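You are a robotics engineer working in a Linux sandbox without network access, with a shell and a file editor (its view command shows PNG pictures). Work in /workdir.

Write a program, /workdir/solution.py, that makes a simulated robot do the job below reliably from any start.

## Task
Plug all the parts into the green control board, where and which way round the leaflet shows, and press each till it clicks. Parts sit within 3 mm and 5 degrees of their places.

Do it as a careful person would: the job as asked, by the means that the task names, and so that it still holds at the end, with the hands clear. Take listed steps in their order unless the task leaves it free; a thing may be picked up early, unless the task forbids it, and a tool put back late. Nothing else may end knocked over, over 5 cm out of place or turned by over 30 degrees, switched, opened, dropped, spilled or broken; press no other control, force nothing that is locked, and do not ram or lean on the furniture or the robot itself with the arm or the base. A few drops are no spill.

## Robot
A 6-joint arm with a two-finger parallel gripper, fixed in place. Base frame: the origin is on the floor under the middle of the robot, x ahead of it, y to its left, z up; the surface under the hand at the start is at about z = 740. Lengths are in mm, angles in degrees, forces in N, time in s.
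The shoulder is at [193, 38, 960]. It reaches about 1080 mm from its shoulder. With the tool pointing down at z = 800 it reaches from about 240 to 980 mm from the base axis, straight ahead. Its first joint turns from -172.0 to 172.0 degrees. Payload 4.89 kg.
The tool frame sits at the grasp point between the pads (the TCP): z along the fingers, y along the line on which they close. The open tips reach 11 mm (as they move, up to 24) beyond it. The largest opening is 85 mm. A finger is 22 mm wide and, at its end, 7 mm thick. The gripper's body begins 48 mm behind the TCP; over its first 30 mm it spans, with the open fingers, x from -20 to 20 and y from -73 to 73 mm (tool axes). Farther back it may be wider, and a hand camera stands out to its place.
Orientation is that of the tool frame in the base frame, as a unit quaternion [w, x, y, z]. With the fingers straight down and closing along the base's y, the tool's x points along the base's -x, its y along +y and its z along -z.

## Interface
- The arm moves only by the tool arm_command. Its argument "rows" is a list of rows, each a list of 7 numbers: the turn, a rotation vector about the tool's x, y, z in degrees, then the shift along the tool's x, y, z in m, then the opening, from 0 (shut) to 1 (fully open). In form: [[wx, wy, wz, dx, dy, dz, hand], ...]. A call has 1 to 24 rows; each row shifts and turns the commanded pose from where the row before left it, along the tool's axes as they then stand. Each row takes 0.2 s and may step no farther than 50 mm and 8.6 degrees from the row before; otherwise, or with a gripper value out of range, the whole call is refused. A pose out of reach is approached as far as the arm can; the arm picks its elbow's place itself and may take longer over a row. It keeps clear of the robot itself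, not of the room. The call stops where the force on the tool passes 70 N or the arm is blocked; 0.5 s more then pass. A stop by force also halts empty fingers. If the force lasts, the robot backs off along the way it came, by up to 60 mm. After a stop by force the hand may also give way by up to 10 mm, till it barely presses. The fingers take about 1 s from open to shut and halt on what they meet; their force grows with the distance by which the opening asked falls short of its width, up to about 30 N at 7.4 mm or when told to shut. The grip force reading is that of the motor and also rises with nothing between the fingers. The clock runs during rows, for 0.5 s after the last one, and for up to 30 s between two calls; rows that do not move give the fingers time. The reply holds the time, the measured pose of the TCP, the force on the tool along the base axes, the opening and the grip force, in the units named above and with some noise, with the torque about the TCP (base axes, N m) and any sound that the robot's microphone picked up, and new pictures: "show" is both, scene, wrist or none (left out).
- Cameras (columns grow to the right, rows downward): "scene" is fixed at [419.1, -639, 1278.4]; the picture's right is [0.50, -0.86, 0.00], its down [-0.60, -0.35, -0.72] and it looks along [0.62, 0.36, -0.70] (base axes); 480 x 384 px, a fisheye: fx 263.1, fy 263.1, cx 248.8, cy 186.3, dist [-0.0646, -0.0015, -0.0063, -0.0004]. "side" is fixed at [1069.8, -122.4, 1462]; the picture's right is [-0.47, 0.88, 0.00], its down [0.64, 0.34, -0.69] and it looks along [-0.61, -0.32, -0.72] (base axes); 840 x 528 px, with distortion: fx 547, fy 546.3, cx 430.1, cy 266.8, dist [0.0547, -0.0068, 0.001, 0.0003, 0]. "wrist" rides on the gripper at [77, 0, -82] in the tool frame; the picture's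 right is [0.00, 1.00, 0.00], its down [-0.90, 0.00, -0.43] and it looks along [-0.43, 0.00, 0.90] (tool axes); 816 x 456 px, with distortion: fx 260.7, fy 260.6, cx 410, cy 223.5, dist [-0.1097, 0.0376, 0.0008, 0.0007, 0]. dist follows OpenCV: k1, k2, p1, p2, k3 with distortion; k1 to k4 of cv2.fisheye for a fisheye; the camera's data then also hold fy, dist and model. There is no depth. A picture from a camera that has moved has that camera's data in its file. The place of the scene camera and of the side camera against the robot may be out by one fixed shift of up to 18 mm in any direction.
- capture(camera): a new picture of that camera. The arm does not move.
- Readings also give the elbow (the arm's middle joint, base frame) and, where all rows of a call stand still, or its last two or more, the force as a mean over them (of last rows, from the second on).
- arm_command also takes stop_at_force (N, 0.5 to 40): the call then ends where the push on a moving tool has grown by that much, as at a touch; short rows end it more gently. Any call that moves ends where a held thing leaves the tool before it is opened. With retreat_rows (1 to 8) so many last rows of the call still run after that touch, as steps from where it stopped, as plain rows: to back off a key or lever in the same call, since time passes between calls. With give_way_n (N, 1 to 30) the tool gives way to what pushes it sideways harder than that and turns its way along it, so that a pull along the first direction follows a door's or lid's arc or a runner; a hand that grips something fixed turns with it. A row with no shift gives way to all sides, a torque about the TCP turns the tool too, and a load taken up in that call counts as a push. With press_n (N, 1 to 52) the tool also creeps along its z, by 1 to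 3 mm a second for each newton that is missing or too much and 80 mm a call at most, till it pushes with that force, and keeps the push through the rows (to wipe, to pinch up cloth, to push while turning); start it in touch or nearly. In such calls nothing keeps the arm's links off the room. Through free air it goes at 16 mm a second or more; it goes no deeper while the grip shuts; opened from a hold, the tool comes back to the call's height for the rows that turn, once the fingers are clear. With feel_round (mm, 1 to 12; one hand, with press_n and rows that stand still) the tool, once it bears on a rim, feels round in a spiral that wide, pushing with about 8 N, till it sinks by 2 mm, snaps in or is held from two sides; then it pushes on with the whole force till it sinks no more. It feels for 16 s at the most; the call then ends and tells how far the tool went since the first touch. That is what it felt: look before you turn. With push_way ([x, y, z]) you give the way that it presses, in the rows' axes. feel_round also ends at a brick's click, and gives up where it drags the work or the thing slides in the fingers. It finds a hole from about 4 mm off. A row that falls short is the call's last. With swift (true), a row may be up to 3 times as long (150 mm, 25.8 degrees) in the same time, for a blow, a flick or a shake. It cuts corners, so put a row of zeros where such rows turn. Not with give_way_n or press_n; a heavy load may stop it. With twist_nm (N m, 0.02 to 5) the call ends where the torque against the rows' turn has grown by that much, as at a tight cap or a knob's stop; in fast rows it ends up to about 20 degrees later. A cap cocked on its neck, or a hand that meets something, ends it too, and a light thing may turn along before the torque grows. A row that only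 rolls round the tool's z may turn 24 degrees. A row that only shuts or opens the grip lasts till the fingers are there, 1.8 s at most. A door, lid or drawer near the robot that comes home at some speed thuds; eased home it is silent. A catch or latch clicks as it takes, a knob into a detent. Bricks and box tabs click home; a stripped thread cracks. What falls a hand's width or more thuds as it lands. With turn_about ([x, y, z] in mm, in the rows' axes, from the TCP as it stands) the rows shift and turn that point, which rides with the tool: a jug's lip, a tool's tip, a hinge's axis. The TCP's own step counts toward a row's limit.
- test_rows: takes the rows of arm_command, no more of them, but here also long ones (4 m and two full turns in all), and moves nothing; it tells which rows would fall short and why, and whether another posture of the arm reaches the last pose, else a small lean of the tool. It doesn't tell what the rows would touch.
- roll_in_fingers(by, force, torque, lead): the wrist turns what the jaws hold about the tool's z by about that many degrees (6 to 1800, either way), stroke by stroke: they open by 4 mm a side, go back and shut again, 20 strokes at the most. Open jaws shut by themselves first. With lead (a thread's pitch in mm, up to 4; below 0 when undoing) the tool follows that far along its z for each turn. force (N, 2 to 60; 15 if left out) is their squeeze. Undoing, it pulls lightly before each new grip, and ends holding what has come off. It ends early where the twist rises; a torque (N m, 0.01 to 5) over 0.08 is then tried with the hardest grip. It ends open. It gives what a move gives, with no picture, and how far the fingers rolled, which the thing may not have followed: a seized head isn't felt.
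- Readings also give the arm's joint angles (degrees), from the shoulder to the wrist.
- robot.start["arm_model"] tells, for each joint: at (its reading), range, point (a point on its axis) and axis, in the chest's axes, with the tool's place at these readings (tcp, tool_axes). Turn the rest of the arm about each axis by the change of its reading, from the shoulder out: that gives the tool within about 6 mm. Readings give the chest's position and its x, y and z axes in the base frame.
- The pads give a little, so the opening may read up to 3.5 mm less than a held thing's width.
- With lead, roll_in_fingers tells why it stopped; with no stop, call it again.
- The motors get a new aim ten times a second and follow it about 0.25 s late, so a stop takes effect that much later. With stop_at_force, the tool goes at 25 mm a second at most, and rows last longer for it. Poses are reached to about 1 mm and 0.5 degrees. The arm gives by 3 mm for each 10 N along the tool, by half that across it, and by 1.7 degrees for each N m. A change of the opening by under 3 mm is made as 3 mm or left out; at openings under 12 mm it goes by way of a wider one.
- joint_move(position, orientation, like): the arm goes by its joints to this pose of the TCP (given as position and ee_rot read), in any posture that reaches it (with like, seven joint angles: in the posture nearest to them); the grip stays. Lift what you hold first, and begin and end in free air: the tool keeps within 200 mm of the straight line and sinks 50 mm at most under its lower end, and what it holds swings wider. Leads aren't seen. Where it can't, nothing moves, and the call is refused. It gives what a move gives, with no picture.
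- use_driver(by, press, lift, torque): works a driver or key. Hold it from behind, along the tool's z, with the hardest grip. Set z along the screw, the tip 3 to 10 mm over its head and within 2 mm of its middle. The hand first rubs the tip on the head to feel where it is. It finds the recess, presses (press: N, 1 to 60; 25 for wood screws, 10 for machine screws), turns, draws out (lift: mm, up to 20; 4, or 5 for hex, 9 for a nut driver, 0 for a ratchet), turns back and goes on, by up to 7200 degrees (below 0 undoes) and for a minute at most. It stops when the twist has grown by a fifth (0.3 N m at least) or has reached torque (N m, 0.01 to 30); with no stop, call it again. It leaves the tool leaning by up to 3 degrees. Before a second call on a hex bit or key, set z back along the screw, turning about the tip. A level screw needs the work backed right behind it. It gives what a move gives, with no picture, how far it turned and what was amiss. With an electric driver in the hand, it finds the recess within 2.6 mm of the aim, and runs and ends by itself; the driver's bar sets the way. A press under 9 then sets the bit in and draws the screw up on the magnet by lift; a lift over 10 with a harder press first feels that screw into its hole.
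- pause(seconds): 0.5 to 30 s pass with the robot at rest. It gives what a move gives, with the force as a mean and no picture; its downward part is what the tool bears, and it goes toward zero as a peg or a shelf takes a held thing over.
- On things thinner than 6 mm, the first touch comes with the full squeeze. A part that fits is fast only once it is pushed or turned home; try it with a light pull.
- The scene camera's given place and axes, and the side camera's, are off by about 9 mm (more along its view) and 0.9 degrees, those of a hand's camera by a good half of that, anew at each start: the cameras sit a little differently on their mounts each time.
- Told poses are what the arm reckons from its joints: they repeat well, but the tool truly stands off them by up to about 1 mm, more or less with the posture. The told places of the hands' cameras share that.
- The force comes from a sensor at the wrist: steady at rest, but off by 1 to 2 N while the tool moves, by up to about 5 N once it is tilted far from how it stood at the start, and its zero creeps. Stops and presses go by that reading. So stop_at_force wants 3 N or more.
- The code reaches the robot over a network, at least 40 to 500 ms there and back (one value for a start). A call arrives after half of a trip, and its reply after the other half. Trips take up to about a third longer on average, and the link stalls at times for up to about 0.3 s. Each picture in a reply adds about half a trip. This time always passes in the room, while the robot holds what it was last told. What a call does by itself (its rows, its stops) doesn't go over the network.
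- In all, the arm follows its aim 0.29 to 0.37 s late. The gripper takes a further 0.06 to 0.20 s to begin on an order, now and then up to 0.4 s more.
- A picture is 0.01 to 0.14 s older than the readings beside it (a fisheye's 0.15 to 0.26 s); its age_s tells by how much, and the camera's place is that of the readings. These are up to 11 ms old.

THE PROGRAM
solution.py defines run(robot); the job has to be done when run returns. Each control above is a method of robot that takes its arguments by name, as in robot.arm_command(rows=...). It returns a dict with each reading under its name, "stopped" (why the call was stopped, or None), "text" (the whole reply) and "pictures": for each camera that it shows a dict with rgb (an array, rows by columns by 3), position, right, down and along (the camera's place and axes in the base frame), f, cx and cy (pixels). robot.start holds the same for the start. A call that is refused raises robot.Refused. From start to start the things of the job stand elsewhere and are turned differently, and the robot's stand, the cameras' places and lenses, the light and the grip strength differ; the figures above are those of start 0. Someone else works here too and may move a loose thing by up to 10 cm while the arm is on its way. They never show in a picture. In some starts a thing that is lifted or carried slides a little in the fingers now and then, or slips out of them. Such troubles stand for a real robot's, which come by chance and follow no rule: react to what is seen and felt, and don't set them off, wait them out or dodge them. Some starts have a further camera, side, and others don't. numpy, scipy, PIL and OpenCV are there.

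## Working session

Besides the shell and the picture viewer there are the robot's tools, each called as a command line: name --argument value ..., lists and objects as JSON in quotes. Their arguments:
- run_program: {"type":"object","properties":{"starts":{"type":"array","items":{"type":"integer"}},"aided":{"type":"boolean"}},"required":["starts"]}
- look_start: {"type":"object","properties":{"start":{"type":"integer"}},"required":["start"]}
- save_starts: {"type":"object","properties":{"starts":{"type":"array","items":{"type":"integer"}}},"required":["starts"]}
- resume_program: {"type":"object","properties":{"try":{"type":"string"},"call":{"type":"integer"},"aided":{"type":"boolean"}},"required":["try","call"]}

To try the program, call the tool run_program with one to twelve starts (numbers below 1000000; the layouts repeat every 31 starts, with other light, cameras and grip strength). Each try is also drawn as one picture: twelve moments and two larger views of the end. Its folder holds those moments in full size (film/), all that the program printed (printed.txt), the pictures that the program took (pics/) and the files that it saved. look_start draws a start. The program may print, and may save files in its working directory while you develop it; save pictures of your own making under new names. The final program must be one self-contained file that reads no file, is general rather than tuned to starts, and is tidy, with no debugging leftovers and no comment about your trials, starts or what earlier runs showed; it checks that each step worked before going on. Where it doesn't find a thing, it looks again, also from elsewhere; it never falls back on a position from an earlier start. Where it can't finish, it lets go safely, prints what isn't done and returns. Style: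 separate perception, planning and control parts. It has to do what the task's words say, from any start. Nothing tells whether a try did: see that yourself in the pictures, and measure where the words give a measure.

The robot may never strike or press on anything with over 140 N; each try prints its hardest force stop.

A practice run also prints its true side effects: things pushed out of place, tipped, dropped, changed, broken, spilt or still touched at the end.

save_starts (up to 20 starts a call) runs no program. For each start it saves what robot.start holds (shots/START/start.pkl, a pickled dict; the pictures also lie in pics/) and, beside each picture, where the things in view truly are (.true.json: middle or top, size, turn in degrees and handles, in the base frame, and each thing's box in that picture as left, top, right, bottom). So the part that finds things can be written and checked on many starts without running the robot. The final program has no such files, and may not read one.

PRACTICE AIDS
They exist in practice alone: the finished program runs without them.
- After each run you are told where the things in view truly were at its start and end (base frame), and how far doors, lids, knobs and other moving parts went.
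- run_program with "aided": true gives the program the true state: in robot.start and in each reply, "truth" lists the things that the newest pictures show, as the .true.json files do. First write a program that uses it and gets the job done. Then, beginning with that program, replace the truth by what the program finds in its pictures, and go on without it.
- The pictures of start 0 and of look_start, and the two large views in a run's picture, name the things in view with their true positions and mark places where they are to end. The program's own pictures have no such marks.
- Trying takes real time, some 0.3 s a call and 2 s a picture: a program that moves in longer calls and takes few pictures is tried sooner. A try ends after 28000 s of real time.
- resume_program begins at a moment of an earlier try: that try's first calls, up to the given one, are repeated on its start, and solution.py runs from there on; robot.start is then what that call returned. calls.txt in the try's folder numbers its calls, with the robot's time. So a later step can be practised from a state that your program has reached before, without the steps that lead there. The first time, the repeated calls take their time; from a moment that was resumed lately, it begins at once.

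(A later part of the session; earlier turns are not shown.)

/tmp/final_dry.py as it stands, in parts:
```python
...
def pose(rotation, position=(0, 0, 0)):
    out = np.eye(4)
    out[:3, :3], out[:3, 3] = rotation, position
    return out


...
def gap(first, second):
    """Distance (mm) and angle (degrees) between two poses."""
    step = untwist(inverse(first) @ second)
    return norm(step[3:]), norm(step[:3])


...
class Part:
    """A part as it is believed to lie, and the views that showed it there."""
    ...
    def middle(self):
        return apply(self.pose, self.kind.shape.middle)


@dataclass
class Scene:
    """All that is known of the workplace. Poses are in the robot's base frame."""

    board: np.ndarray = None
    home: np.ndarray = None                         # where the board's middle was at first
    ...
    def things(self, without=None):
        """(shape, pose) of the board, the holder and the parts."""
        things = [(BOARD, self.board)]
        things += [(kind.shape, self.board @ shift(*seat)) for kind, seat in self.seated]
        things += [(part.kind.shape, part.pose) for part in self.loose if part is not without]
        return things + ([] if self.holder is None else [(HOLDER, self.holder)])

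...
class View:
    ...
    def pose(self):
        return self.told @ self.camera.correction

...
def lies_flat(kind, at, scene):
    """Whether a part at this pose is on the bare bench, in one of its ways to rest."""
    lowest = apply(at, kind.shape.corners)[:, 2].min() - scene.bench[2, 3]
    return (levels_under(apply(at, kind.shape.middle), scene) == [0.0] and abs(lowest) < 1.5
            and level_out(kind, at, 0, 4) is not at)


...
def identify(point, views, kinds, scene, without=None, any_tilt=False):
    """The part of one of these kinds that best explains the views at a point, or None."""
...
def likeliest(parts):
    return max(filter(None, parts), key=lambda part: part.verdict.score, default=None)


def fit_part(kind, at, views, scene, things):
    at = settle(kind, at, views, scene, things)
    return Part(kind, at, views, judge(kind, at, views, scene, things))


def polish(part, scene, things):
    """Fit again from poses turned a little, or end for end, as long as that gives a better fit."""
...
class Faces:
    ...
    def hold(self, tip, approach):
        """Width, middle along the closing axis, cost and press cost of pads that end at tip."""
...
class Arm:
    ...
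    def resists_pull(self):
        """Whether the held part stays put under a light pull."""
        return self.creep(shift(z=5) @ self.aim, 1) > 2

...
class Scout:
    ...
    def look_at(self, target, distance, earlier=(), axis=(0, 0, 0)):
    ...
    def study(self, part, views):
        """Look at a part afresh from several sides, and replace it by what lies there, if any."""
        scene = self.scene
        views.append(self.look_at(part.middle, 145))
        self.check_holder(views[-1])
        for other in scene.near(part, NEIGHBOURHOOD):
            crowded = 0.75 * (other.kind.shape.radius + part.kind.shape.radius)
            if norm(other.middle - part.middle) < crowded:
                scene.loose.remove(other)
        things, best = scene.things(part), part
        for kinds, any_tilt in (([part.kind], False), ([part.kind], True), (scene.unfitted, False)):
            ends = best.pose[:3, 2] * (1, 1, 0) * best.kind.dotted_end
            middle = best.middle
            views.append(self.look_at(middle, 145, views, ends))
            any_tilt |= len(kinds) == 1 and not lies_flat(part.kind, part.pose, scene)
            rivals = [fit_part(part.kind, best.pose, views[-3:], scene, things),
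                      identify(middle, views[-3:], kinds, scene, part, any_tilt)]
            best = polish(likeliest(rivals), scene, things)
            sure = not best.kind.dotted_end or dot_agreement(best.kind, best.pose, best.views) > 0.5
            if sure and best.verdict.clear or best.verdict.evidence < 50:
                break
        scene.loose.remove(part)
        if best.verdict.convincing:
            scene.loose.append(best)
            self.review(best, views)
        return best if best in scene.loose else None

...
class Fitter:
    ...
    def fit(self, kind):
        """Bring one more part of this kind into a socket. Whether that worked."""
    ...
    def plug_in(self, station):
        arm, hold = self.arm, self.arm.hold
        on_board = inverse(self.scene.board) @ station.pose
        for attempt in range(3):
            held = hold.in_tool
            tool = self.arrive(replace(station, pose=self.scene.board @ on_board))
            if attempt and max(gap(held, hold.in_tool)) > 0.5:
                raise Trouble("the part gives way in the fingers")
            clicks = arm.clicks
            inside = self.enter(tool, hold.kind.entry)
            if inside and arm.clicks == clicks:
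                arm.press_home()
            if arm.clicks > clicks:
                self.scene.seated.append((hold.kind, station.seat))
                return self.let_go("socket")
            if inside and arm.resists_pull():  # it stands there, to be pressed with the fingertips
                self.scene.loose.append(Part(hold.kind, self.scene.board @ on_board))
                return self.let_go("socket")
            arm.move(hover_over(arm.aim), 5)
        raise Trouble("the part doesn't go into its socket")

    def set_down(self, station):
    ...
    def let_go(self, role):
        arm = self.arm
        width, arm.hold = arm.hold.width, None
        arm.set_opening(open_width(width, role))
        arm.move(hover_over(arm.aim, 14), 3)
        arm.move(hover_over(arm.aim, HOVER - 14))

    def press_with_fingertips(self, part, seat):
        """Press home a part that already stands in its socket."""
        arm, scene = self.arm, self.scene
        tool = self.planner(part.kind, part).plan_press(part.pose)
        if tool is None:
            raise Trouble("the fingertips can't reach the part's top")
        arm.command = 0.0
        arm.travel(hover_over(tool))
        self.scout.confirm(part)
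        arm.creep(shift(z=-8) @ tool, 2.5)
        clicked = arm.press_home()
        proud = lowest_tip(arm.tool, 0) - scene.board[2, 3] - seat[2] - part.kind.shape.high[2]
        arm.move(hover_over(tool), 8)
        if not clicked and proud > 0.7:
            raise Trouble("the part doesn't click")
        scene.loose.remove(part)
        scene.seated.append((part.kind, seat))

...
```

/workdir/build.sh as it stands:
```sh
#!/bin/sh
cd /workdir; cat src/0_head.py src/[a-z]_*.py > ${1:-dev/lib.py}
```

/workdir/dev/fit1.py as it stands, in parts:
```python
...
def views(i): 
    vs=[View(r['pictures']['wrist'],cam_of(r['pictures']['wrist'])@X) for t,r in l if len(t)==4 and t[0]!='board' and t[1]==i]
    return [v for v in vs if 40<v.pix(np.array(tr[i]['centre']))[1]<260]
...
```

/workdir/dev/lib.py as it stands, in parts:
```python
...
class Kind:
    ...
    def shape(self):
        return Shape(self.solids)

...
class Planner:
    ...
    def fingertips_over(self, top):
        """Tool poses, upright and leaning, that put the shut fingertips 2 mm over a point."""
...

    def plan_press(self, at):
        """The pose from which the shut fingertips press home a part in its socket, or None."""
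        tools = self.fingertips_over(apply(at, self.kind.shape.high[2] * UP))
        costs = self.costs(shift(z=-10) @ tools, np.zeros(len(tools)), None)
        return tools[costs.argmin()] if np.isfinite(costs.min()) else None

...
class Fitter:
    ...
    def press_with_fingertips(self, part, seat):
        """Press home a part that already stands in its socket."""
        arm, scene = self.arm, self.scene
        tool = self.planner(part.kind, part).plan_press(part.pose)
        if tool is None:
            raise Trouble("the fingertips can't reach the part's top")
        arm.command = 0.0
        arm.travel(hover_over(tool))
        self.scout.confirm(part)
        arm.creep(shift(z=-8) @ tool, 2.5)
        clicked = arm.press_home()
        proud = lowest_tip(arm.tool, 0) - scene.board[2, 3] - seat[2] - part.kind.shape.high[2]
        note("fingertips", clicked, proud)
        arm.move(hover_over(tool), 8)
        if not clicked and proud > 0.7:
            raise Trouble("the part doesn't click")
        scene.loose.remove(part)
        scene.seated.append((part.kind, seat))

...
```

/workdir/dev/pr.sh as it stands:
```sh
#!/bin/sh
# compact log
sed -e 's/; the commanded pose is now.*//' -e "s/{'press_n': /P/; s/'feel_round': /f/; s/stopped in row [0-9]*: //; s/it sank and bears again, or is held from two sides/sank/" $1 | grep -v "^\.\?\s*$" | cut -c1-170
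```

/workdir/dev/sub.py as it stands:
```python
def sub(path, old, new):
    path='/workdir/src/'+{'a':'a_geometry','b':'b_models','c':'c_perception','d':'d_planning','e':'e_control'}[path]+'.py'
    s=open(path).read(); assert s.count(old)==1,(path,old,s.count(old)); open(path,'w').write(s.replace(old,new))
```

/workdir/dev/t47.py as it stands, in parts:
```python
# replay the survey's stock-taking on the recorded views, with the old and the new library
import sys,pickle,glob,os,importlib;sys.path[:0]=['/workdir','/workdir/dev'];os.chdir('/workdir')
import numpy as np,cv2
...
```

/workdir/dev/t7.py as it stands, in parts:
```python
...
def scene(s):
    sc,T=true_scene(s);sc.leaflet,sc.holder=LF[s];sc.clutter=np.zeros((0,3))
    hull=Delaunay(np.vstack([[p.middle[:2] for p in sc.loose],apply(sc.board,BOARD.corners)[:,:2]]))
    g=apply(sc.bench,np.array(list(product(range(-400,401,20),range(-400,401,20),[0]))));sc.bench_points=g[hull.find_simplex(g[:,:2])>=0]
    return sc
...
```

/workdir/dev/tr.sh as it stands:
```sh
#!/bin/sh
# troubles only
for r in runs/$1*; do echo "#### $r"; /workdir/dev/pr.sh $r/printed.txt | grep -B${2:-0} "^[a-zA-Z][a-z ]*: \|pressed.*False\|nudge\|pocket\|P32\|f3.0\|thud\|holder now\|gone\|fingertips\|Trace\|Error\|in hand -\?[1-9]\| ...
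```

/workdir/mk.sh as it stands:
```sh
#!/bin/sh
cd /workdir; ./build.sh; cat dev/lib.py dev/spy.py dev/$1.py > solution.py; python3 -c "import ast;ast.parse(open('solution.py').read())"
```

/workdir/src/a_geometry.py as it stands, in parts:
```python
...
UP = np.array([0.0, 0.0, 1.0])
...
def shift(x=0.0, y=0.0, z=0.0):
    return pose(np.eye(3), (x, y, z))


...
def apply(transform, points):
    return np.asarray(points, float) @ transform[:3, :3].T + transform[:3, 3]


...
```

```bash
cd /workdir && python3 - <<'EOF'
import sys
sys.path.insert(0,'/workdir/dev')
from sub import sub
sub('d', """    def plan_press(self, at):
        \"\"\"The pose from which the shut fingertips press home a part in its socket, or None.\"\"\"
        tools = self.fingertips_over(apply(at, self.kind.shape.high[2] * UP))
        costs = self.costs(shift(z=-10) @ tools, np.zeros(len(tools)), None)
""", """    def plan_press(self, at, seat):
        \"\"\"The pose from which the shut fingertips press home a part in its socket, or None.\"\"\"
        tools = self.fingertips_over(apply(at, self.kind.shape.high[2] * UP))
        stroke = at[2, 3] - apply(self.scene.board, seat)[2] + 4
        costs = self.costs(shift(z=-stroke) @ tools, np.zeros(len(tools)), None)
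""")
sub('e', "plan_press(part.pose)", "plan_press(part.pose, seat)")
EOF
grep -n "^def apply" -A5 src/a_geometry.py; for s in 40 44; do dev/pr.sh runs/027_start$s/printed.txt | grep -E "fingertips (T|F)|^[a-z]" | cut -c1-120 | uniq; done
```

```text
47:def apply(transform, points):
48-    return np.asarray(points, float) @ transform[:3, :3].T + transform[:3, 3]
49-
50-
51-def spread(transforms, points):
52-    """The points as each of several poses places them."""
  v23 fingertips False -1.31
  v31 fingertips False -1.05
  v104 fingertips False -0.91
  v118 fingertips False -0.51
  v126 fingertips False -0.62
  v134 fingertips False -0.74
  v142 fingertips False -0.52
  v150 fingertips False -0.78
  v158 fingertips False -1.56
  v166 fingertips False -1.48
  v176 fingertips False -0.74
  v184 fingertips False 0.37
speed knob: the fingertips can't reach the part's top
mem MB 524
cpu 377
  v23 fingertips False -0.08
  v33 fingertips False 0.13
  v41 fingertips False 0.01
  v56 fingertips False 0.57
relay: the part isn't where it was seen
  v70 fingertips False 0.32
  v78 fingertips False 0.34
terminal block: something is in the way where the part was to be set down
  v97 fingertips False 0.44
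  v105 fingertips False 0.52
  v118 fingertips False -0.32
  v126 fingertips False -0.28
  v191 fingertips False 0.72
buzzer: the part doesn't click
  v194 fingertips False 0.16
  v202 fingertips False 0.49
speed knob: the fingertips can't reach the part's top
mem MB 518
cpu 398
```

```bash
cd /workdir && dev/pr.sh runs/027_start40/printed.txt | awk '/v31 fingertips/,/v104 fingertips/' | cut -c1-190 | head -70; echo; echo ======; dev/pr.sh runs/027_start44/printed.txt | awk '/v126 fingertips/,/v191 fingertips/' | cut -c1-190 | head -70
```

```text
  v31 fingertips False -1.05
== motor driver call 121 t 326.3 loose 11 cpu 78
  v33 study motor driver [ev 420 c 0.72 o 0.69 q 0.50 s 448] up [ 0. -0.  1.] moved 0.39 0.00
  v33 plan motor driver socket [17.8] [0.5] [0.26] lean 0.00 then 0.00 tips 7.54
  v34 confirm [-0.    0.    0.27  0.8   0.07  0.  ] [ev 495 c 0.59 o 0.45 q 0.26 s 293]
  v34 touch 7.54 None
  v34 grip 16.70 17.80 [0.0, -0.6, 2.3] [ 0.12 -0.23 -0.05  0.06  0.73 -0.59]
  v36 in hand 0.00 [0. 0. 0.] 0.7425134 down [ 0. -0.  1.]
  v36 board [-0.04  0.41 -0.17  0.  ] 3
   #149 t376.4 P20.0} heard=None went=None F=[-3.9, 3.8, 19.7] w=16.7 :: None
   #150 t378.4 P32.0} heard=snap went=None F=[-5.0, 6.4, 30.6] w=16.7 :: None
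   (click hidden)
  v36 pressed motor driver False part in seat frame [-0.11 -0.23  0.1   0.05 -0.68 -0.41]
  v38 study motor driver [ev 748 c 0.65 o 0.58 q 0.37 s 617] up [0.01 0.   1.  ] moved 0.71 0.00
  v39 study motor driver [ev 669 c 0.60 o 0.56 q 0.34 s 505] up [-0.02  0.    1.  ] moved 0.57 0.00
  v40 study motor driver [ev 594 c 0.57 o 0.48 q 0.28 s 360] up [-0.02  0.    1.  ] moved 0.77 0.00
  v41 board [ 0.02 -0.47  0.32  0.  ] 8
  v41 found motor driver [ 559.97 -493.71  768.92] [ev 712 c 0.65 o 0.54 q 0.35 s 550]
  v43 study motor driver [ev 793 c 0.66 o 0.51 q 0.34 s 555] up [ 0. -0.  1.] moved 0.83 0.00
  v44 study motor driver [ev 621 c 0.62 o 0.46 q 0.29 s 392] up [-0.05  0.01  1.  ] moved 0.64 0.00
  v45 study motor driver [ev 324 c 0.59 o 0.35 q 0.21 s 172] up [ 0.02 -0.02  1.  ] moved 0.67 0.00
  v47 study relay [ev 1640 c 0.73 o 0.76 q 0.55 s 1621] up [0. 1. 0.] moved 0.46 0.00
  v49 study terminal block [ev 1580 c 0.70 o 0.78 q 0.54 s 1773] up [ 0.    1.   -0.01] moved 0.66 0.00
  v51 study radio module [ev 1787 c 0.83 o 0.79 q 0.65 s 1969] up [0. 1. 0.] moved 0.57 0.00
  v53 study blade fuse [ev 995 c 0.70 o 0.80 q 0.56 s 842] up [-0.  1.  0.] moved 0.39 0.00
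  v55 study display module [ev 2966 c 0.79 o 0.75 q 0.59 s 2763] up [0. 0. 1.] moved 0.66 0.00
  v57 study speed knob [ev 1405 c 0.81 o 0.70 q 0.56 s 1880] up [0. 0. 1.] moved 0.22 0.91
  v59 study relay [ev 1837 c 0.81 o 0.73 q 0.60 s 1911] up [0. 1. 0.] moved 0.18 0.00
  v61 study buzzer [ev 967 c 0.80 o 0.67 q 0.54 s 1261] up [0. 0. 1.] moved 0.37 0.91
  v63 study terminal block [ev 1488 c 0.67 o 0.83 q 0.56 s 1755] up [-0.    1.   -0.01] moved 0.78 0.00
  v65 study distance sensor [ev 4393 c 0.87 o 0.83 q 0.72 s 5158] up [ 0.  1. -0.] moved 0.26 0.00
  v66 board [ 0.03  0.11 -0.38  0.  ] 3
  v98 study motor driver [ev 706 c 0.66 o 0.51 q 0.34 s 484] up [0.11 0.02 0.99] moved 1.96 0.00
  v99 study motor driver [ev 640 c 0.61 o 0.56 q 0.34 s 425] up [-0.02  0.02  1.  ] moved 0.64 0.00
  v100 study motor driver [ev 499 c 0.57 o 0.42 q 0.24 s 251] up [-0.03 -0.01  1.  ] moved 0.62 0.00
  v101 board [-0.06 -0.24  0.2   0.  ] 8
  v101 found motor driver [ 560.06 -493.92  768.83] [ev 631 c 0.61 o 0.54 q 0.33 s 400]
  v103 study motor driver [ev 809 c 0.70 o 0.65 q 0.46 s 683] up [ 0.   -0.01  1.  ] moved 0.97 0.00
  v104 confirm [-0.03 -0.14 -0.01  0.11  0.02 -0.15] [ev 1055 c 0.61 o 0.54 q 0.33 s 901]
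   #301 t814.2 P20.0} heard=None went=None F=[-2.3, 2.9, 19.5] w=0.0 :: None
   #302 t816.4 P32.0} heard=None went=None F=[-4.3, 5.7, 30.5] w=0.0 :: None
  v104 fingertips False -0.91

======
  v126 fingertips False -0.28
== buzzer call 617 t 1384.6 loose 3 cpu 258
  v128 study buzzer [ev 841 c 0.80 o 0.71 q 0.57 s 1126] up [-0.  0.  1.] moved 0.54 0.90
  v128 plan buzzer socket [18.72] [1.36] [0.68] lean 10.00 then 10.00 tips 6.35
  v129 confirm [ 0.   -0.   -0.   -0.23 -0.05  0.  ] [ev 1084 c 0.83 o 0.67 q 0.56 s 1411]
  v129 touch 6.35 None
  v129 grip 18.80 18.72 [-0.1, 0.2, 1.4] [-0.36 -0.18 -0.04 -0.25 -0.19 -0.51]
  v131 in hand 0.00 [0. 0. 0.] 0.6250543 down [ 0.17 -0.    0.98]
  v131 board [-0.04  0.35 -0.18  0.  ] 5
   #643 t1430.7 P20.0} heard=snap went=None F=[-3.1, -5.7, 19.9] w=18.8 :: None
   (click hidden)
   #644 t1432.6 P32.0} heard=None went=None F=[-2.6, -6.0, 24.5] w=18.8 :: None
  v131 pressed buzzer False part in seat frame [ 0.46  0.42  0.14 -0.51  1.37 -6.07]
  v133 study buzzer [ev 645 c 0.77 o 0.49 q 0.38 s 609] up [ 0.05 -0.01  1.  ] moved 1.40 0.90
  v134 study buzzer [ev 429 c 0.69 o 0.52 q 0.36 s 398] up [0.03 0.03 1.  ] moved 0.12 0.93
  v135 study buzzer [ev 51 c 0.72 o 0.50 q 0.36 s 134] up [-0.15  0.    0.99] moved 2.56 0.92
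  v136 board [ 0.01 -0.17  0.18  0.  ] 3
  v141 found buzzer [179.31 265.41 741.89] [ev 1014 c 0.81 o 0.34 q 0.28 s 703]
  v143 study buzzer [ev 273 c 0.62 o 0.37 q 0.23 s 124] up [-0.06  0.72 -0.69] moved 18.75 0.83
  v144 study buzzer [ev 616 c 0.63 o 0.30 q 0.19 s 218] up [-0.29  0.84 -0.46] moved 29.39 0.91
  v145 study buzzer [ev 399 c 0.23 o 0.19 q 0.04 s 132] up [-0.  1.  0.] moved 39.56 0.85
  v147 study speed knob [ev 1426 c 0.81 o 0.89 q 0.72 s 2352] up [ 0. -0.  1.] moved 0.64 0.91
  v149 study distance sensor [ev 3891 c 0.79 o 0.81 q 0.65 s 4453] up [-0.  1. -0.] moved 0.76 0.00
  v150 board [ 0.05 -0.01 -0.03  0.  ] 12
  v151 found buzzer [189.28 554.82 750.02] [ev 187 c 0.78 o 0.67 q 0.52 s 176]
  v153 study buzzer [ev 129 c 0.14 o 0.35 q 0.05 s 48] up [-0.  1.  0.] moved 4.82 0.77
  v154 study buzzer [ev 3 c 0.10 o 0.22 q 0.02 s 24] up [-0.  1.  0.] moved 4.71 -0.02
  v155 board [ 0.   -0.35  0.24  0.  ] 11
  v187 study buzzer [ev 58 c 0.74 o 0.63 q 0.46 s 87] up [ 0.06 -0.15  0.99] moved 3.34 0.89
  v188 board [ 0.01  0.05 -0.12  0.  ] 6
  v188 found buzzer [398.82 733.85 765.73] [ev 491 c 0.72 o 0.58 q 0.42 s 517]
  v190 study buzzer [ev 485 c 0.77 o 0.65 q 0.50 s 581] up [-0.    0.07  1.  ] moved 1.40 0.90
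  v191 confirm [-0.07 -1.08  0.    0.26  0.02  0.03] [ev 23 c 0.53 o 0.35 q 0.18 s 14]
   #776 t1771.7 P20.0} heard=None went=None F=[-3.3, -5.3, 20.0] w=0.0 :: None
   #777 t1773.7 P32.0} heard=None went=None F=[-5.4, -8.7, 31.4] w=0.0 :: None
  v191 fingertips False 0.72
```

```bash
cd /workdir && python3 - <<'EOF'
import sys
sys.path.insert(0,'/workdir/dev')
from sub import sub
sub('e', """        things, best = scene.things(part), part
        for kinds, any_tilt in (([part.kind], False), ([part.kind], True), (scene.unfitted, False)):
            ends = best.pose[:3, 2] * (1, 1, 0) * best.kind.dotted_end
            middle = best.middle
            views.append(self.look_at(middle, 145, views, ends))
            any_tilt |= len(kinds) == 1 and not lies_flat(part.kind, part.pose, scene)
            rivals = [fit_part(part.kind, best.pose, views[-3:], scene, things),
                      identify(middle, views[-3:], kinds, scene, part, any_tilt)]
            best = polish(likeliest(rivals), scene, things)
""", """        things, best, fits = scene.things(part), part, []
        for kinds, any_tilt in (([part.kind], False), ([part.kind], True), (scene.unfitted, False)):
            ends = best.pose[:3, 2] * (1, 1, 0) * best.kind.dotted_end
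            views.append(self.look_at(best.middle, 145, views, ends))
            any_tilt |= len(kinds) == 1 and not lies_flat(part.kind, part.pose, scene)
            rivals = [fit_part(part.kind, best.pose, views[-3:], scene, things),
                      identify(best.middle, views[-3:], kinds, scene, part, any_tilt)]
            best = polish(likeliest(rivals), scene, things)
            fits.append(best)
""")
sub('e', """        scene.loose.remove(part)
        if best.verdict.convincing:
            scene.loose.append(best)
""", """        best = max(filter(best.agrees_with, fits),
                   key=lambda fit: (fit.verdict.convincing, fit.verdict.quality))
        scene.loose.remove(part)
        if best.verdict.convincing:
            scene.loose.append(best)
""")
sub('b', """        return apply(self.pose, self.kind.shape.middle)

""", """        return apply(self.pose, self.kind.shape.middle)

    def agrees_with(self, other):
        \"\"\"Whether both tell of the same kind of part, lying in much the same way.\"\"\"
        gaps = [gap(self.pose @ twin, other.pose) for twin in self.kind.twins]
        return other.kind is self.kind and np.less(gaps, (4, 15)).all(1).any()

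""")
sub('e', """            if inside and arm.resists_pull():  # it stands there, to be pressed with the fingertips
                self.scene.loose.append(Part(hold.kind, self.scene.board @ on_board))
                return self.let_go("socket")
""", """            if inside and arm.resists_pull():
                part = Part(hold.kind, self.scene.board @ on_board)
                self.scene.loose.append(part)
                self.let_go("socket")
                return self.press_with_fingertips(part, station.seat)
""")
sub('e', "proud > 0.7", "proud > 1.2")
EOF
./build.sh && python3 dev/final.py /tmp/final_dry.py; grep -h "enter" runs/02[15]_start*/printed.txt | head -30
```

```text
lines 2714 over 100: 0 over 110: 0
unused def run
  v16 enter [-0.97 -0.14  4.19]
  v16 enter [-0.77  0.06  3.99]
  v21 enter [-0.48  0.42  4.61]
  v21 enter [-0.38  0.32  4.51]
  v36 enter [ 0.2  -0.15  4.72]
  v46 enter [-0.04  0.16  3.91]
  v56 enter [-0.18 -0.4   5.31]
  v66 enter [-1.1  -0.08  6.14]
  v66 enter [-0.9  -0.18  5.94]
  v76 enter [0.05 0.41 5.63]
  v81 enter [-0.12 -0.05  3.8 ]
  v86 enter [0.13 0.02 3.1 ]
  v91 enter [0.32 0.33 6.32]
  v96 enter [-0.12  0.19  9.09]
  v19 enter [-0.67 -0.15  5.19]
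  v24 enter [-0.51  0.22  4.59]
  v24 enter [-0.51  0.22  4.49]
  v29 enter [-0.44  0.5   4.7 ]
  v29 enter [-0.45  0.4   4.5 ]
  v70 enter [-0.06 -0.11  5.15]
  v80 enter [-0.07  0.25  5.48]
  v80 enter [0.02 0.04 5.28]
  v90 enter [-0.02 -0.37  5.83]
  v100 enter [-0.18 -0.43  4.  ]
  v105 enter [0.09 0.43 3.5 ]
  v105 enter [0.29 0.42 3.4 ]
  v129 enter [-0.72  0.27  4.14]
  v17 enter [-0.11  0.02  3.88]
  v22 enter [-0.49  0.51  4.61]
  v22 enter [-0.7   0.6   4.41]
```

```bash
cd /workdir && ./mk.sh m_all
```

```text
(no output)
```

run_program --starts '[62,63,64,65,66,67,68,69]'

```text
start 62: the program ran to its end; ended at 1021 s after 492 calls; force stops 0; side effects: none; picture: runs/028_start62/film.png
truly, at the start (base frame, mm): carrier board middle [656.0, -517.0, 759.0], turned -173.0 degrees; processor module middle [451.0, -514.0, 749.0], turned 1.0 degrees; motor driver middle [385.0, -300.0, 751.0], turned 58.0 degrees; motor driver middle [448.0, -558.0, 751.0], turned 5.0 degrees; radio module middle [632.0, -294.0, 749.0], turned -60.0 degrees; relay middle [499.0, -564.0, 748.0], turned -149.0 degrees; relay middle [455.0, -349.0, 748.0], turned -121.0 degrees; terminal block middle [425.0, -420.0, 746.0], turned -64.0 degrees; terminal block middle [829.0, -357.0, 746.0], turned -14.0 degrees; blade fuse middle [481.0, -425.0, 743.0], turned 94.0 degrees; display module middle [845.0, -512.0, 749.0], turned 103.0 degrees; buzzer middle [428.0, -298.0, 749.0], turned 80.0 degrees; distance sensor middle [790.0, -291.0, 747.0], turned -137.0 degrees; speed knob middle [462.0, -608.0, 748.0], turned -5.0 degrees; black plug middle [180.0, -486.0, 766.0], turned 0.0 degrees; black plug middle [180.0, -526.0, 766.0], turned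 0.0 degrees
truly, at the end (base frame, mm): carrier board middle [655.0, -516.0, 759.0], turned -173.0 degrees; processor module middle [670.0, -514.0, 767.0], turned -173.0 degrees; motor driver middle [616.0, -521.0, 768.0], turned -173.0 degrees; motor driver middle [578.0, -525.0, 768.0], turned -173.0 degrees; radio module middle [729.0, -507.0, 771.0], turned -173.0 degrees; relay middle [584.0, -573.0, 769.0], turned 6.0 degrees; relay middle [619.0, -569.0, 769.0], turned 7.0 degrees; terminal block middle [697.0, -560.0, 768.0], turned 7.0 degrees; terminal block middle [736.0, -555.0, 768.0], turned 7.0 degrees; blade fuse middle [658.0, -564.0, 767.0], turned 7.0 degrees; display module middle [678.0, -469.0, 767.0], turned -173.0 degrees; buzzer middle [727.0, -461.0, 766.0], turned 60.0 degrees; distance sensor middle [581.0, -479.0, 772.0], turned -173.0 degrees; speed knob middle [628.0, -473.0, 774.0], turned 73.0 degrees; control board leaflet middle [596.0, -742.0, 873.0], turned 177.0 degrees; parts holder middle [640.0, -356.0, 748.0], turned -180.0 degrees
                                                                                                                                                                                                                                                                                                                                                                                                                                                                                                                                                                                                                                                                                                                                                                                                                                                                                                                                                                                                                                                                                                                                                                                                                                                                                                                                                     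                                                                                                                                                                                                                                                                                                                                                                                                                                                                                                                                                                                                                                                                                                                                                                                                                                                                                                                                                                                                                                                                                                                                                                                                                   
mem MB 460
cpu 140
DONE 13

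start 63: the program ran to its end; ended at 1149 s after 537 calls; force stops 0; side effects: none; picture: runs/028_start63/film.png
truly, at the start (base frame, mm): carrier board middle [600.0, -492.0, 759.0], turned -179.0 degrees; processor module middle [768.0, -605.0, 749.0], turned -46.0 degrees; motor driver middle [418.0, -616.0, 751.0], turned 49.0 degrees; motor driver middle [451.0, -423.0, 751.0], turned -32.0 degrees; radio module middle [747.0, -305.0, 749.0], turned 104.0 degrees; relay middle [699.0, -615.0, 748.0], turned 177.0 degrees; relay middle [391.0, -427.0, 748.0], turned -79.0 degrees; terminal block middle [790.0, -457.0, 746.0], turned -144.0 degrees; terminal block middle [373.0, -366.0, 746.0], turned 162.0 degrees; blade fuse middle [561.0, -307.0, 743.0], turned 81.0 degrees; display module middle [778.0, -395.0, 749.0], turned 180.0 degrees; buzzer middle [515.0, -288.0, 749.0], turned -6.0 degrees; distance sensor middle [628.0, -336.0, 749.0], turned 49.0 degrees; speed knob middle [426.0, -566.0, 748.0], turned -103.0 degrees; yellow lead middle [233.0, -346.0, 748.0]; parts holder middle [581.0, -369.0, 748.0], turned -180.0 degrees
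truly, at the end (base frame, mm): carrier board middle [600.0, -491.0, 759.0], turned -178.0 degrees; processor module middle [615.0, -491.0, 767.0], turned -178.0 degrees; motor driver middle [522.0, -493.0, 768.0], turned -178.0 degrees; motor driver middle [560.0, -492.0, 768.0], turned -179.0 degrees; radio module middle [674.0, -489.0, 771.0], turned -178.0 degrees; relay middle [559.0, -540.0, 769.0], turned 2.0 degrees; relay middle [523.0, -541.0, 769.0], turned 2.0 degrees; terminal block middle [677.0, -537.0, 768.0], turned -179.0 degrees; terminal block middle [637.0, -538.0, 768.0], turned 1.0 degrees; blade fuse middle [598.0, -539.0, 767.0], turned 2.0 degrees; display module middle [627.0, -446.0, 767.0], turned -179.0 degrees; buzzer middle [677.0, -443.0, 766.0], turned -54.0 degrees; distance sensor middle [529.0, -448.0, 772.0], turned -179.0 degrees; speed knob middle [577.0, -446.0, 774.0], turned -29.0 degrees; control board leaflet middle [598.0, -768.0, 873.0], turned 177.0 degrees; parts holder middle [581.0, -369.0, 748.0], turned -180.0 degrees
                                                                                                                                                                                                                                                                                                                                                                                                                                                                                                                                                                                                                                                                                                                                                                                                                                                                                                                                                                                                                                                                                                                                                                                                                                                                                                                                                             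                                                                                                                                                                                                                                                                                                                                                                                                                                                                                                                                                                                                                                                                                                                                                                                                                                                                                                                                                                                                                                                                                                                                                                                                           
mem MB 456
cpu 161
DONE 13

start 64: the program ran to its end; ended at 1285 s after 632 calls; force stops 0; side effects: none; picture: runs/028_start64/film.png
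truly, at the start (base frame, mm): carrier board middle [605.0, 308.0, 759.0], turned -45.0 degrees; processor module middle [331.0, 334.0, 749.0], turned -6.0 degrees; motor driver middle [661.0, 418.0, 751.0], turned 99.0 degrees; motor driver middle [731.0, 204.0, 751.0], turned -36.0 degrees; radio module middle [461.0, 408.0, 749.0], turned -175.0 degrees; relay middle [621.0, 95.0, 748.0], turned 152.0 degrees; relay middle [698.0, 94.0, 748.0], turned -130.0 degrees; terminal block middle [367.0, 237.0, 746.0], turned -121.0 degrees; terminal block middle [505.0, 462.0, 746.0], turned 143.0 degrees; blade fuse middle [561.0, 506.0, 743.0], turned -128.0 degrees; display module middle [383.0, 390.0, 749.0], turned -36.0 degrees; buzzer middle [429.0, 359.0, 749.0], turned 145.0 degrees; distance sensor middle [566.0, 181.0, 749.0], turned -15.0 degrees; speed knob middle [585.0, 38.0, 748.0], turned -48.0 degrees; lithium cell middle [177.0, 610.0, 757.0], turned -45.0 degrees; lithium cell middle [216.0, 648.0, 757.0], turned -45.0 degrees
truly, at the end (base frame, mm): carrier board middle [605.0, 308.0, 759.0], turned -45.0 degrees; processor module middle [594.0, 318.0, 767.0], turned -45.0 degrees; motor driver middle [633.0, 280.0, 768.0], turned -45.0 degrees; motor driver middle [660.0, 253.0, 768.0], turned -45.0 degrees; radio module middle [552.0, 360.0, 771.0], turned -45.0 degrees; relay middle [668.0, 313.0, 769.0], turned 136.0 degrees; relay middle [694.0, 287.0, 769.0], turned 136.0 degrees; terminal block middle [584.0, 396.0, 768.0], turned 136.0 degrees; terminal block middle [613.0, 367.0, 768.0], turned 135.0 degrees; blade fuse middle [640.0, 340.0, 767.0], turned 137.0 degrees; display module middle [554.0, 296.0, 767.0], turned -45.0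 degrees; buzzer middle [517.0, 330.0, 766.0], turned 104.0 degrees; distance sensor middle [622.0, 226.0, 772.0], turned -45.0 degrees; speed knob middle [588.0, 260.0, 774.0], turned -80.0 degrees; control board leaflet middle [828.0, 479.0, 873.0], turned -35.0 degrees; parts holder middle [485.0, 223.0, 748.0], turned -49.0 degrees
                                                                                                                                                                                                                                                                                                                                                                                                                                                                                                                                                                                                                                                                                                                                                                                                                                                                                                                                                                                                                                                                                                                                                                                                                                                                                                                                                                                                                                                                                                                                                                                                                                                                                                                                                                                                                                                                                                                                                                                                                                                                                                                                              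                                                                                                                                                                                                                                                                                                                                                                                                                          
mem MB 488
cpu 214
DONE 13

start 65: the program ran to its end; ended at 1166 s after 571 calls; force stops 0; side effects: none; picture: runs/028_start65/film.png
truly, at the start (base frame, mm): carrier board middle [446.0, 640.0, 759.0], turned -90.0 degrees; processor module middle [445.0, 841.0, 749.0], turned 35.0 degrees; motor driver middle [397.0, 786.0, 751.0], turned -161.0 degrees; motor driver middle [309.0, 443.0, 751.0], turned 6.0 degrees; radio module middle [294.0, 785.0, 749.0], turned -139.0 degrees; relay middle [228.0, 608.0, 748.0], turned 87.0 degrees; relay middle [221.0, 654.0, 748.0], turned -172.0 degrees; terminal block middle [272.0, 500.0, 746.0], turned 22.0 degrees; terminal block middle [245.0, 725.0, 746.0], turned 116.0 degrees; blade fuse middle [286.0, 849.0, 743.0], turned 138.0 degrees; display module middle [225.0, 814.0, 749.0], turned 161.0 degrees; buzzer middle [492.0, 788.0, 749.0], turned -89.0 degrees; distance sensor middle [422.0, 475.0, 747.0], turned 97.0 degrees; speed knob middle [506.0, 465.0, 748.0], turned -26.0 degrees; parts holder middle [306.0, 640.0, 748.0], turned -90.0 degrees
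truly, at the end (base frame, mm): carrier board middle [446.0, 640.0, 759.0], turned -90.0 degrees; processor module middle [446.0, 655.0, 767.0], turned -90.0 degrees; motor driver middle [446.0, 562.0, 768.0], turned -90.0 degrees; motor driver middle [446.0, 600.0, 768.0], turned -90.0 degrees; radio module middle [446.0, 714.0, 771.0], turned -90.0 degrees; relay middle [494.0, 562.0, 769.0], turned 90.0 degrees; relay middle [494.0, 598.0, 769.0], turned 90.0 degrees; terminal block middle [494.0, 716.0, 768.0], turned 90.0 degrees; terminal block middle [494.0, 676.0, 768.0], turned 90.0 degrees; blade fuse middle [494.0, 637.0, 767.0], turned 90.0 degrees; display module middle [402.0, 668.0, 767.0], turned -90.0 degrees; buzzer middle [400.0, 718.0, 766.0], turned -167.0 degrees; distance sensor middle [400.0, 570.0, 772.0], turned -89.0 degrees; speed knob middle [400.0, 618.0, 774.0], turned 25.0 degrees; control board leaflet middle [676.0, 632.0, 873.0], turned -93.0 degrees; parts holder middle [306.0, 640.0, 748.0], turned -90.0 degrees
                                                                                                                                                                                                                                                                                                                                                                                                                                                                                                                                                                                                                                                                                                                                                                                                                                                                                                                                                                                                                                                                                                                                                                                                                                                                                                                                                                                   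                                                                                                                                                                                                                                                                                                                                                                                                                                                                                                                                                                                                                                                                                                                                                                                                                                                                                                                                                                                                                                                                                                                                                                                     
mem MB 546
cpu 173
DONE 13

start 66: the program ran to its end; ended at 1020 s after 518 calls; force stops 0; side effects: none; picture: runs/028_start66/film.png
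truly, at the start (base frame, mm): carrier board middle [590.0, -496.0, 759.0], turned -180.0 degrees; processor module middle [764.0, -559.0, 749.0], turned -32.0 degrees; motor driver middle [589.0, -618.0, 751.0], turned 170.0 degrees; motor driver middle [419.0, -607.0, 751.0], turned -55.0 degrees; radio module middle [568.0, -297.0, 749.0], turned 131.0 degrees; relay middle [334.0, -470.0, 748.0], turned -7.0 degrees; relay middle [446.0, -398.0, 748.0], turned -9.0 degrees; terminal block middle [767.0, -346.0, 746.0], turned -40.0 degrees; terminal block middle [770.0, -417.0, 746.0], turned -125.0 degrees; blade fuse middle [789.0, -504.0, 743.0], turned -14.0 degrees; display module middle [739.0, -467.0, 749.0], turned -169.0 degrees; buzzer middle [689.0, -280.0, 749.0], turned -68.0 degrees; distance sensor middle [416.0, -328.0, 747.0], turned -104.0 degrees; speed knob middle [356.0, -348.0, 748.0], turned 28.0 degrees; black plug middle [130.0, -486.0, 766.0], turned 0.0 degrees; blue plug middle [130.0, -446.0, 766.0], turned 0.0 degrees
truly, at the end (base frame, mm): carrier board middle [589.0, -496.0, 759.0], turned 180.0 degrees; processor module middle [604.0, -496.0, 767.0], turned 180.0 degrees; motor driver middle [511.0, -496.0, 768.0], turned -180.0 degrees; motor driver middle [549.0, -496.0, 768.0], turned 180.0 degrees; radio module middle [663.0, -496.0, 771.0], turned 180.0 degrees; relay middle [511.0, -544.0, 769.0], turned 0.0 degrees; relay middle [547.0, -544.0, 769.0], turned 0.0 degrees; terminal block middle [665.0, -544.0, 768.0], turned 0.0 degrees; terminal block middle [625.0, -544.0, 768.0], turned 0.0 degrees; blade fuse middle [586.0, -544.0, 767.0], turned 0.0 degrees; display module middle [617.0, -452.0, 767.0],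 turned -180.0 degrees; buzzer middle [667.0, -450.0, 766.0], turned -125.0 degrees; distance sensor middle [519.0, -450.0, 772.0], turned -180.0 degrees; speed knob middle [567.0, -450.0, 774.0], turned 103.0 degrees; control board leaflet middle [537.0, -779.0, 873.0], turned 177.0 degrees; parts holder middle [590.0, -356.0, 748.0], turned -180.0 degrees
                                                                                                                                                                                                                                                                                                                                                                                                                                                                                                                                                                                                                                                                                                                                                                                                                                                                                                                                                                                                                                                                                                                                                                                                                                                                                                                                                                                                                                                                                                                                                                                                                                                                                                                                                                                                                                                                                                                                                                                                                                                                                                                        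                                                                                                                                                                                                                                                                                                                                                                                                                                                
mem MB 572
cpu 164
DONE 13

start 67: the program ran to its end; ended at 1059 s after 496 calls; force stops 0; side effects: none; picture: runs/028_start67/film.png
truly, at the start (base frame, mm): carrier board middle [690.0, -534.0, 759.0], turned -179.0 degrees; processor module middle [717.0, -344.0, 749.0], turned 23.0 degrees; motor driver middle [443.0, -380.0, 751.0], turned -146.0 degrees; motor driver middle [642.0, -355.0, 751.0], turned -176.0 degrees; radio module middle [837.0, -404.0, 749.0], turned 84.0 degrees; relay middle [505.0, -691.0, 748.0], turned 39.0 degrees; relay middle [821.0, -348.0, 748.0], turned -98.0 degrees; terminal block middle [504.0, -523.0, 746.0], turned 59.0 degrees; terminal block middle [489.0, -347.0, 746.0], turned 53.0 degrees; blade fuse middle [899.0, -395.0, 743.0], turned -94.0 degrees; display module middle [845.0, -564.0, 749.0], turned 96.0 degrees; buzzer middle [855.0, -467.0, 749.0], turned -131.0 degrees; distance sensor middle [537.0, -407.0, 747.0], turned 120.0 degrees; speed knob middle [562.0, -653.0, 748.0], turned 16.0 degrees; blue plug middle [230.0, -496.0, 766.0], turned 0.0 degrees; blue plug middle [230.0, -456.0, 766.0], turned 0.0 degrees
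truly, at the end (base frame, mm): carrier board middle [687.0, -532.0, 759.0], turned -180.0 degrees; processor module middle [702.0, -532.0, 767.0], turned 180.0 degrees; motor driver middle [609.0, -532.0, 768.0], turned -180.0 degrees; motor driver middle [647.0, -532.0, 768.0], turned -180.0 degrees; radio module middle [761.0, -531.0, 771.0], turned -180.0 degrees; relay middle [645.0, -580.0, 769.0], turned 0.0 degrees; relay middle [609.0, -580.0, 769.0], turned 0.0 degrees; terminal block middle [723.0, -580.0, 768.0], turned 0.0 degrees; terminal block middle [763.0, -579.0, 768.0], turned 0.0 degrees; blade fuse middle [684.0, -580.0, 767.0], turned 0.0 degrees; display module middle [715.0, -488.0, 767.0], turned -179.0 degrees; buzzer middle [765.0, -485.0, 766.0], turned 172.0 degrees; distance sensor middle [617.0, -487.0, 772.0], turned 179.0 degrees; speed knob middle [665.0, -486.0, 774.0], turned 92.0 degrees; parts holder middle [690.0, -406.0, 748.0], turned -180.0 degrees; control board leaflet middle [672.0, -826.0, 873.0], turned -179.0 degrees
                                                                                                                                                                                                                                                                                                                                                                                                                                                                                                                                                                                                                                                                                                                                                                                                                                                                                                                                                                                                                                                                                                                                                                                                                                                                                                                                                                  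                                                                                                                                                                                                                                                                                                                                                                                                                                                                                                                                                                                                                                                                                                                                                                                                                                                                                                                                                                                                                                                                                                                                                                                                      
mem MB 449
cpu 163
DONE 13

start 68: the program ran to its end; ended at 1015 s after 500 calls; force stops 0; side effects: none; picture: runs/028_start68/film.png
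truly, at the start (base frame, mm): carrier board middle [488.0, -574.0, 759.0], turned 171.0 degrees; processor module middle [642.0, -353.0, 749.0], turned -29.0 degrees; motor driver middle [223.0, -433.0, 751.0], turned 179.0 degrees; motor driver middle [232.0, -550.0, 751.0], turned 80.0 degrees; radio module middle [704.0, -560.0, 749.0], turned 25.0 degrees; relay middle [299.0, -516.0, 748.0], turned -157.0 degrees; relay middle [573.0, -348.0, 748.0], turned -148.0 degrees; terminal block middle [289.0, -409.0, 746.0], turned 56.0 degrees; terminal block middle [349.0, -387.0, 746.0], turned 135.0 degrees; blade fuse middle [640.0, -533.0, 743.0], turned -11.0 degrees; display module middle [686.0, -475.0, 749.0], turned 59.0 degrees; buzzer middle [647.0, -672.0, 749.0], turned 62.0 degrees; distance sensor middle [287.0, -591.0, 747.0], turned 36.0 degrees; speed knob middle [286.0, -456.0, 748.0], turned -61.0 degrees; parts holder middle [490.0, -406.0, 748.0], turned -180.0 degrees
truly, at the end (base frame, mm): carrier board middle [488.0, -574.0, 759.0], turned 171.0 degrees; processor module middle [503.0, -576.0, 767.0], turned 172.0 degrees; motor driver middle [448.0, -568.0, 768.0], turned 171.0 degrees; motor driver middle [411.0, -562.0, 768.0], turned 172.0 degrees; radio module middle [561.0, -585.0, 771.0], turned 172.0 degrees; relay middle [404.0, -609.0, 769.0], turned -9.0 degrees; relay middle [439.0, -615.0, 769.0], turned -9.0 degrees; terminal block middle [516.0, -626.0, 768.0], turned -8.0 degrees; terminal block middle [556.0, -632.0, 768.0], turned -9.0 degrees; blade fuse middle [478.0, -621.0, 767.0], turned -8.0 degrees; display module middle [522.0, -534.0, 767.0], turned 172.0 degrees; buzzer middle [572.0, -540.0, 766.0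], turned 53.0 degrees; distance sensor middle [426.0, -518.0, 772.0], turned 171.0 degrees; speed knob middle [473.0, -525.0, 774.0], turned 14.0 degrees; control board leaflet middle [436.0, -819.0, 873.0], turned -175.0 degrees; parts holder middle [490.0, -406.0, 748.0], turned -180.0 degrees
                                                                                                                                                                                                                                                                                                                                                                                                                                                                                                                                                                                                                                                                                                                                                                                                                                                                                                                                                                                                                                                                                                                                                                                                                                                                                                                                                                                                                                                                                                                                                                                                                                                                                                                                                                                                                                                                                                                                                                                                                                                                                                                                                                                      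                                                                                                                                                                                                                                                                                                                                                                                  
mem MB 447
cpu 142
DONE 13

start 69: the program ran to its end; ended at 1571 s after 688 calls; force stops 0; side effects: none; picture: runs/028_start69/film.png
truly, at the start (base frame, mm): carrier board middle [653.0, -491.0, 759.0], turned -179.0 degrees; processor module middle [830.0, -514.0, 749.0], turned -119.0 degrees; motor driver middle [826.0, -390.0, 751.0], turned -129.0 degrees; motor driver middle [420.0, -582.0, 751.0], turned -116.0 degrees; radio module middle [869.0, -439.0, 749.0], turned 74.0 degrees; relay middle [488.0, -513.0, 748.0], turned 108.0 degrees; relay middle [459.0, -325.0, 748.0], turned 72.0 degrees; terminal block middle [802.0, -580.0, 746.0], turned -45.0 degrees; terminal block middle [461.0, -402.0, 746.0], turned -1.0 degrees; blade fuse middle [507.0, -281.0, 743.0], turned 146.0 degrees; display module middle [800.0, -270.0, 749.0], turned 158.0 degrees; buzzer middle [789.0, -344.0, 749.0], turned 90.0 degrees; distance sensor middle [708.0, -256.0, 747.0], turned 55.0 degrees; speed knob middle [418.0, -380.0, 748.0], turned -58.0 degrees; red plug middle [180.0, -566.0, 766.0], turned 0.0 degrees; red plug middle [180.0, -606.0, 766.0], turned 0.0 degrees
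truly, at the end (base frame, mm): carrier board middle [654.0, -492.0, 759.0], turned -180.0 degrees; processor module middle [669.0, -491.0, 767.0], turned -180.0 degrees; motor driver middle [576.0, -492.0, 768.0], turned -180.0 degrees; motor driver middle [614.0, -492.0, 768.0], turned -180.0 degrees; radio module middle [728.0, -491.0, 771.0], turned -180.0 degrees; relay middle [576.0, -540.0, 769.0], turned -180.0 degrees; relay middle [612.0, -540.0, 769.0], turned 1.0 degrees; terminal block middle [730.0, -539.0, 768.0], turned 0.0 degrees; terminal block middle [690.0, -539.0, 768.0], turned 0.0 degrees; blade fuse middle [651.0, -539.0, 767.0], turned 0.0 degrees; display module middle [682.0, -447.0, 767.0], turned -180.0 degrees; buzzer middle [732.0, -445.0, 766.0], turned -36.0 degrees; distance sensor middle [584.0, -446.0, 772.0], turned -179.0 degrees; speed knob middle [632.0, -446.0, 774.0], turned 6.0 degrees; control board leaflet middle [637.0, -728.0, 873.0], turned -178.0 degrees; parts holder middle [655.0, -375.0, 748.0], turned 179.0 degrees
                                                                                                                                                                                                                                                                                                                                                                                                                                                                                                                                                                                                                                                                                                                                                                                                                                                                                                                                                                                                                                                                                                                                                                                                                                                                                                                                                               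                                                                                                                                                                                                                                                                                                                                                                                                                                                                                                                                                                                                                                                                                                                                                                                                                                                                                                                                                                                                                                                                                                                                                                                                         
mem MB 464
cpu 211
DONE 13
```

```bash
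cd /workdir; dev/tr.sh 028; cat truthlist.py | head -30; ls runs/028_start69
```

```text
#### runs/028_start62
   #120 t293.5 P10.0, f3.0} heard=None went=[-1.8, 1.2, 0.2] F=[-0.5, -1.3, 1.2] w=16.8 :: sank
  v30 pressed motor driver False part in seat frame [ 0.65  0.99 -0.48  0.91 -0.3   8.25]
--
motor driver: the part gives way in the fingers
#### runs/028_start63
   #61 t192.5 P10.0, f3.0} heard=None went=[-1.4, 0.7, -3.3] F=[1.2, 0.4, 1.5] w=19.6 :: sank
--
   #89 t256.9 P10.0, f3.0} heard=None went=[-1.0, 2.2, -3.8] F=[-0.7, -0.9, 1.5] w=16.8 :: sank
--
   #189 t461.3 P10.0, f3.0} heard=None went=[-1.2, 0.4, -3.6] F=[0.9, -0.5, 1.9] w=17.6 :: sank
--
   #224 t536.8 P10.0, f3.0} heard=None went=[-0.5, 0.8, -3.4] F=[0.6, -0.4, 3.2] w=18.8 :: sank
--
terminal block: the part has slipped out of the fingers
--
   #368 t825.0 P10.0, f3.0} heard=None went=[0.0, 0.0, -4.8] F=[-0.6, 0.1, 2.7] w=20.8 :: sank
--
   #460 t1000.6 P10.0, f3.0} heard=None went=[-1.2, 2.1, -3.3] F=[-0.2, -0.7, 0.9] w=18.4 :: sank
--
   #491 t1062.4 P10.0, f3.0} heard=None went=[-0.6, -0.3, -4.8] F=[-1.7, 0.1, 1.0] w=44.8 :: sank
#### runs/028_start64
motor driver: the part has slipped out of the fingers
--
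   #311 t666.3 P10.0, f3.0} heard=None went=[-0.8, 0.4, -3.3] F=[1.7, -0.1, 1.8] w=18.9 :: sank
--
terminal block: the part has slipped out of the fingers
--
   #507 t1041.4 P10.0, f3.0} heard=None went=[-3.0, -1.9, -3.2] F=[1.1, -0.7, 1.3] w=18.9 :: sank
--
   #564 t1153.9 P10.0, f3.0} heard=None went=[-1.5, -0.8, -2.8] F=[-0.4, 0.0, 1.2] w=18.9 :: sank
#### runs/028_start65
relay: the part isn't where it was seen
--
   #273 t621.5 P10.0, f3.0} heard=None went=[3.2, 0.6, -4.8] F=[-0.3, 0.5, 2.2] w=19.2 :: sank
#### runs/028_start66
   #107 t296.9 P10.0, f3.0} heard=None went=[-1.0, 0.1, -3.3] F=[0.1, 0.5, 0.7] w=19.6 :: sank
--
   #144 t379.8 P10.0, f3.0} heard=None went=[-1.2, 0.4, -3.4] F=[-0.7, 1.1, 1.9] w=18.1 :: sank
#### runs/028_start67
   #54 t166.9 P10.0, f3.0} heard=None went=[0.9, 0.3, -3.2] F=[-1.4, 0.2, 1.3] w=19.6 :: sank
--
   #113 t282.4 P10.0, f3.0} heard=None went=[1.4, 1.4, -3.6] F=[-0.7, -1.1, 0.6] w=18.0 :: sank
--
display module: the part has slipped out of the fingers
--
  v80 fingertips True -0.88
--
   #449 t972.3 P10.0, f3.0} heard=None went=[-2.8, 2.6, -0.1] F=[-2.9, 2.7, 1.8] w=44.8 :: None
#### runs/028_start68
  v16 holder now [ 490.27 -406.89  740.19]
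--
   #60 t175.9 P10.0, f3.0} heard=None went=[-1.0, 1.2, -3.9] F=[1.8, 0.2, 1.9] w=19.6 :: sank
--
   #93 t246.8 P10.0, f3.0} heard=None went=[-1.0, -0.6, -3.6] F=[1.7, 0.2, 1.3] w=16.8 :: sank
--
   #126 t303.1 P10.0, f3.0} heard=None went=[0.7, -0.1, -3.3] F=[0.9, 1.3, 2.3] w=16.8 :: sank
--
   #455 t934.1 P10.0, f3.0} heard=None went=[-0.7, 0.5, -4.0] F=[0.1, 0.3, 0.6] w=44.9 :: sank
#### runs/028_start69
motor driver: the part isn't where it was seen
--
radio module: the part has slipped out of the fingers
--
   #226 t579.6 P10.0, f3.0} heard=None went=[3.0, -0.9, 5.2] F=[-1.4, 2.3, -1.2] w=29.9 :: the arm was blocked (forearm on something outside)
  v59 pressed radio module False part in seat frame [ 1.18  1.67 -0.12 -5.11  2.74 10.69]
--
   #238 t600.5 P10.0, f3.0} heard=None went=None F=[-1.9, 2.5, -1.8] w=29.9 :: the arm was blocked (forearm on something outside)
  v60 pressed radio module False part in seat frame [ 1.25  1.96 -0.14 -5.9   4.21 10.62]
--
   #250 t622.9 P10.0, f3.0} heard=None went=[0.1, -0.7, -3.2] F=[-6.0, 5.5, -3.3] w=29.9 :: the arm was blocked (forearm on something outside)
--
   #252 t626.8 P32.0} heard=None went=None F=[-1.3, 1.5, -1.8] w=29.9 :: the arm was blocked (forearm on something outside)
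  v61 pressed radio module False part in seat frame [ 1.5   1.44 -0.35 -3.71 -4.04  8.39]
radio module: the part doesn't go into its socket
--
relay: the part has slipped out of the fingers
--
   #417 t991.1 P10.0, f3.0} heard=None went=[-0.1, 1.6, -0.4] F=[-0.1, -0.1, 0.0] w=15.6 :: sank
  v93 pressed relay False part in seat frame [ 0.52  0.56  1.19  0.18 -0.99  4.41]
--
   #478 t1124.6 P10.0, f3.0} heard=None went=[-0.5, 0.3, -4.8] F=[-0.5, 1.9, 0.9] w=20.7 :: sank
--
  v108 holder now [ 655.55 -374.51  739.99]
--
   #610 t1404.0 P10.0, f3.0} heard=None went=[-1.0, 0.2, -2.6] F=[0.8, 0.3, 0.6] w=18.9 :: sank
import json,glob,sys
def things(s):
    out={}
    for f in glob.glob(f'shots/{s}/pics/*.true.json'):
        for t in json.load(open(f))['things']:
            if 'size' in t: out[(t['name'],tuple(t['centre']))]=t
    return sorted(out.values(),key=lambda t:t['name'])
if __name__=='__main__':
    for s in sys.argv[1:]:
        print('==',s)
        for t in things(s):
            print('  ',t['name'],t['centre'],t['size'],t['yaw'],t['tilt'],t['foot_top_z'],{k:v for k,v in t.items() if k not in('name','centre','size','yaw','tilt','foot_top_z','box')})
calls.txt
film
film.png
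pics
printed.txt
solution.py
views.pkl
```

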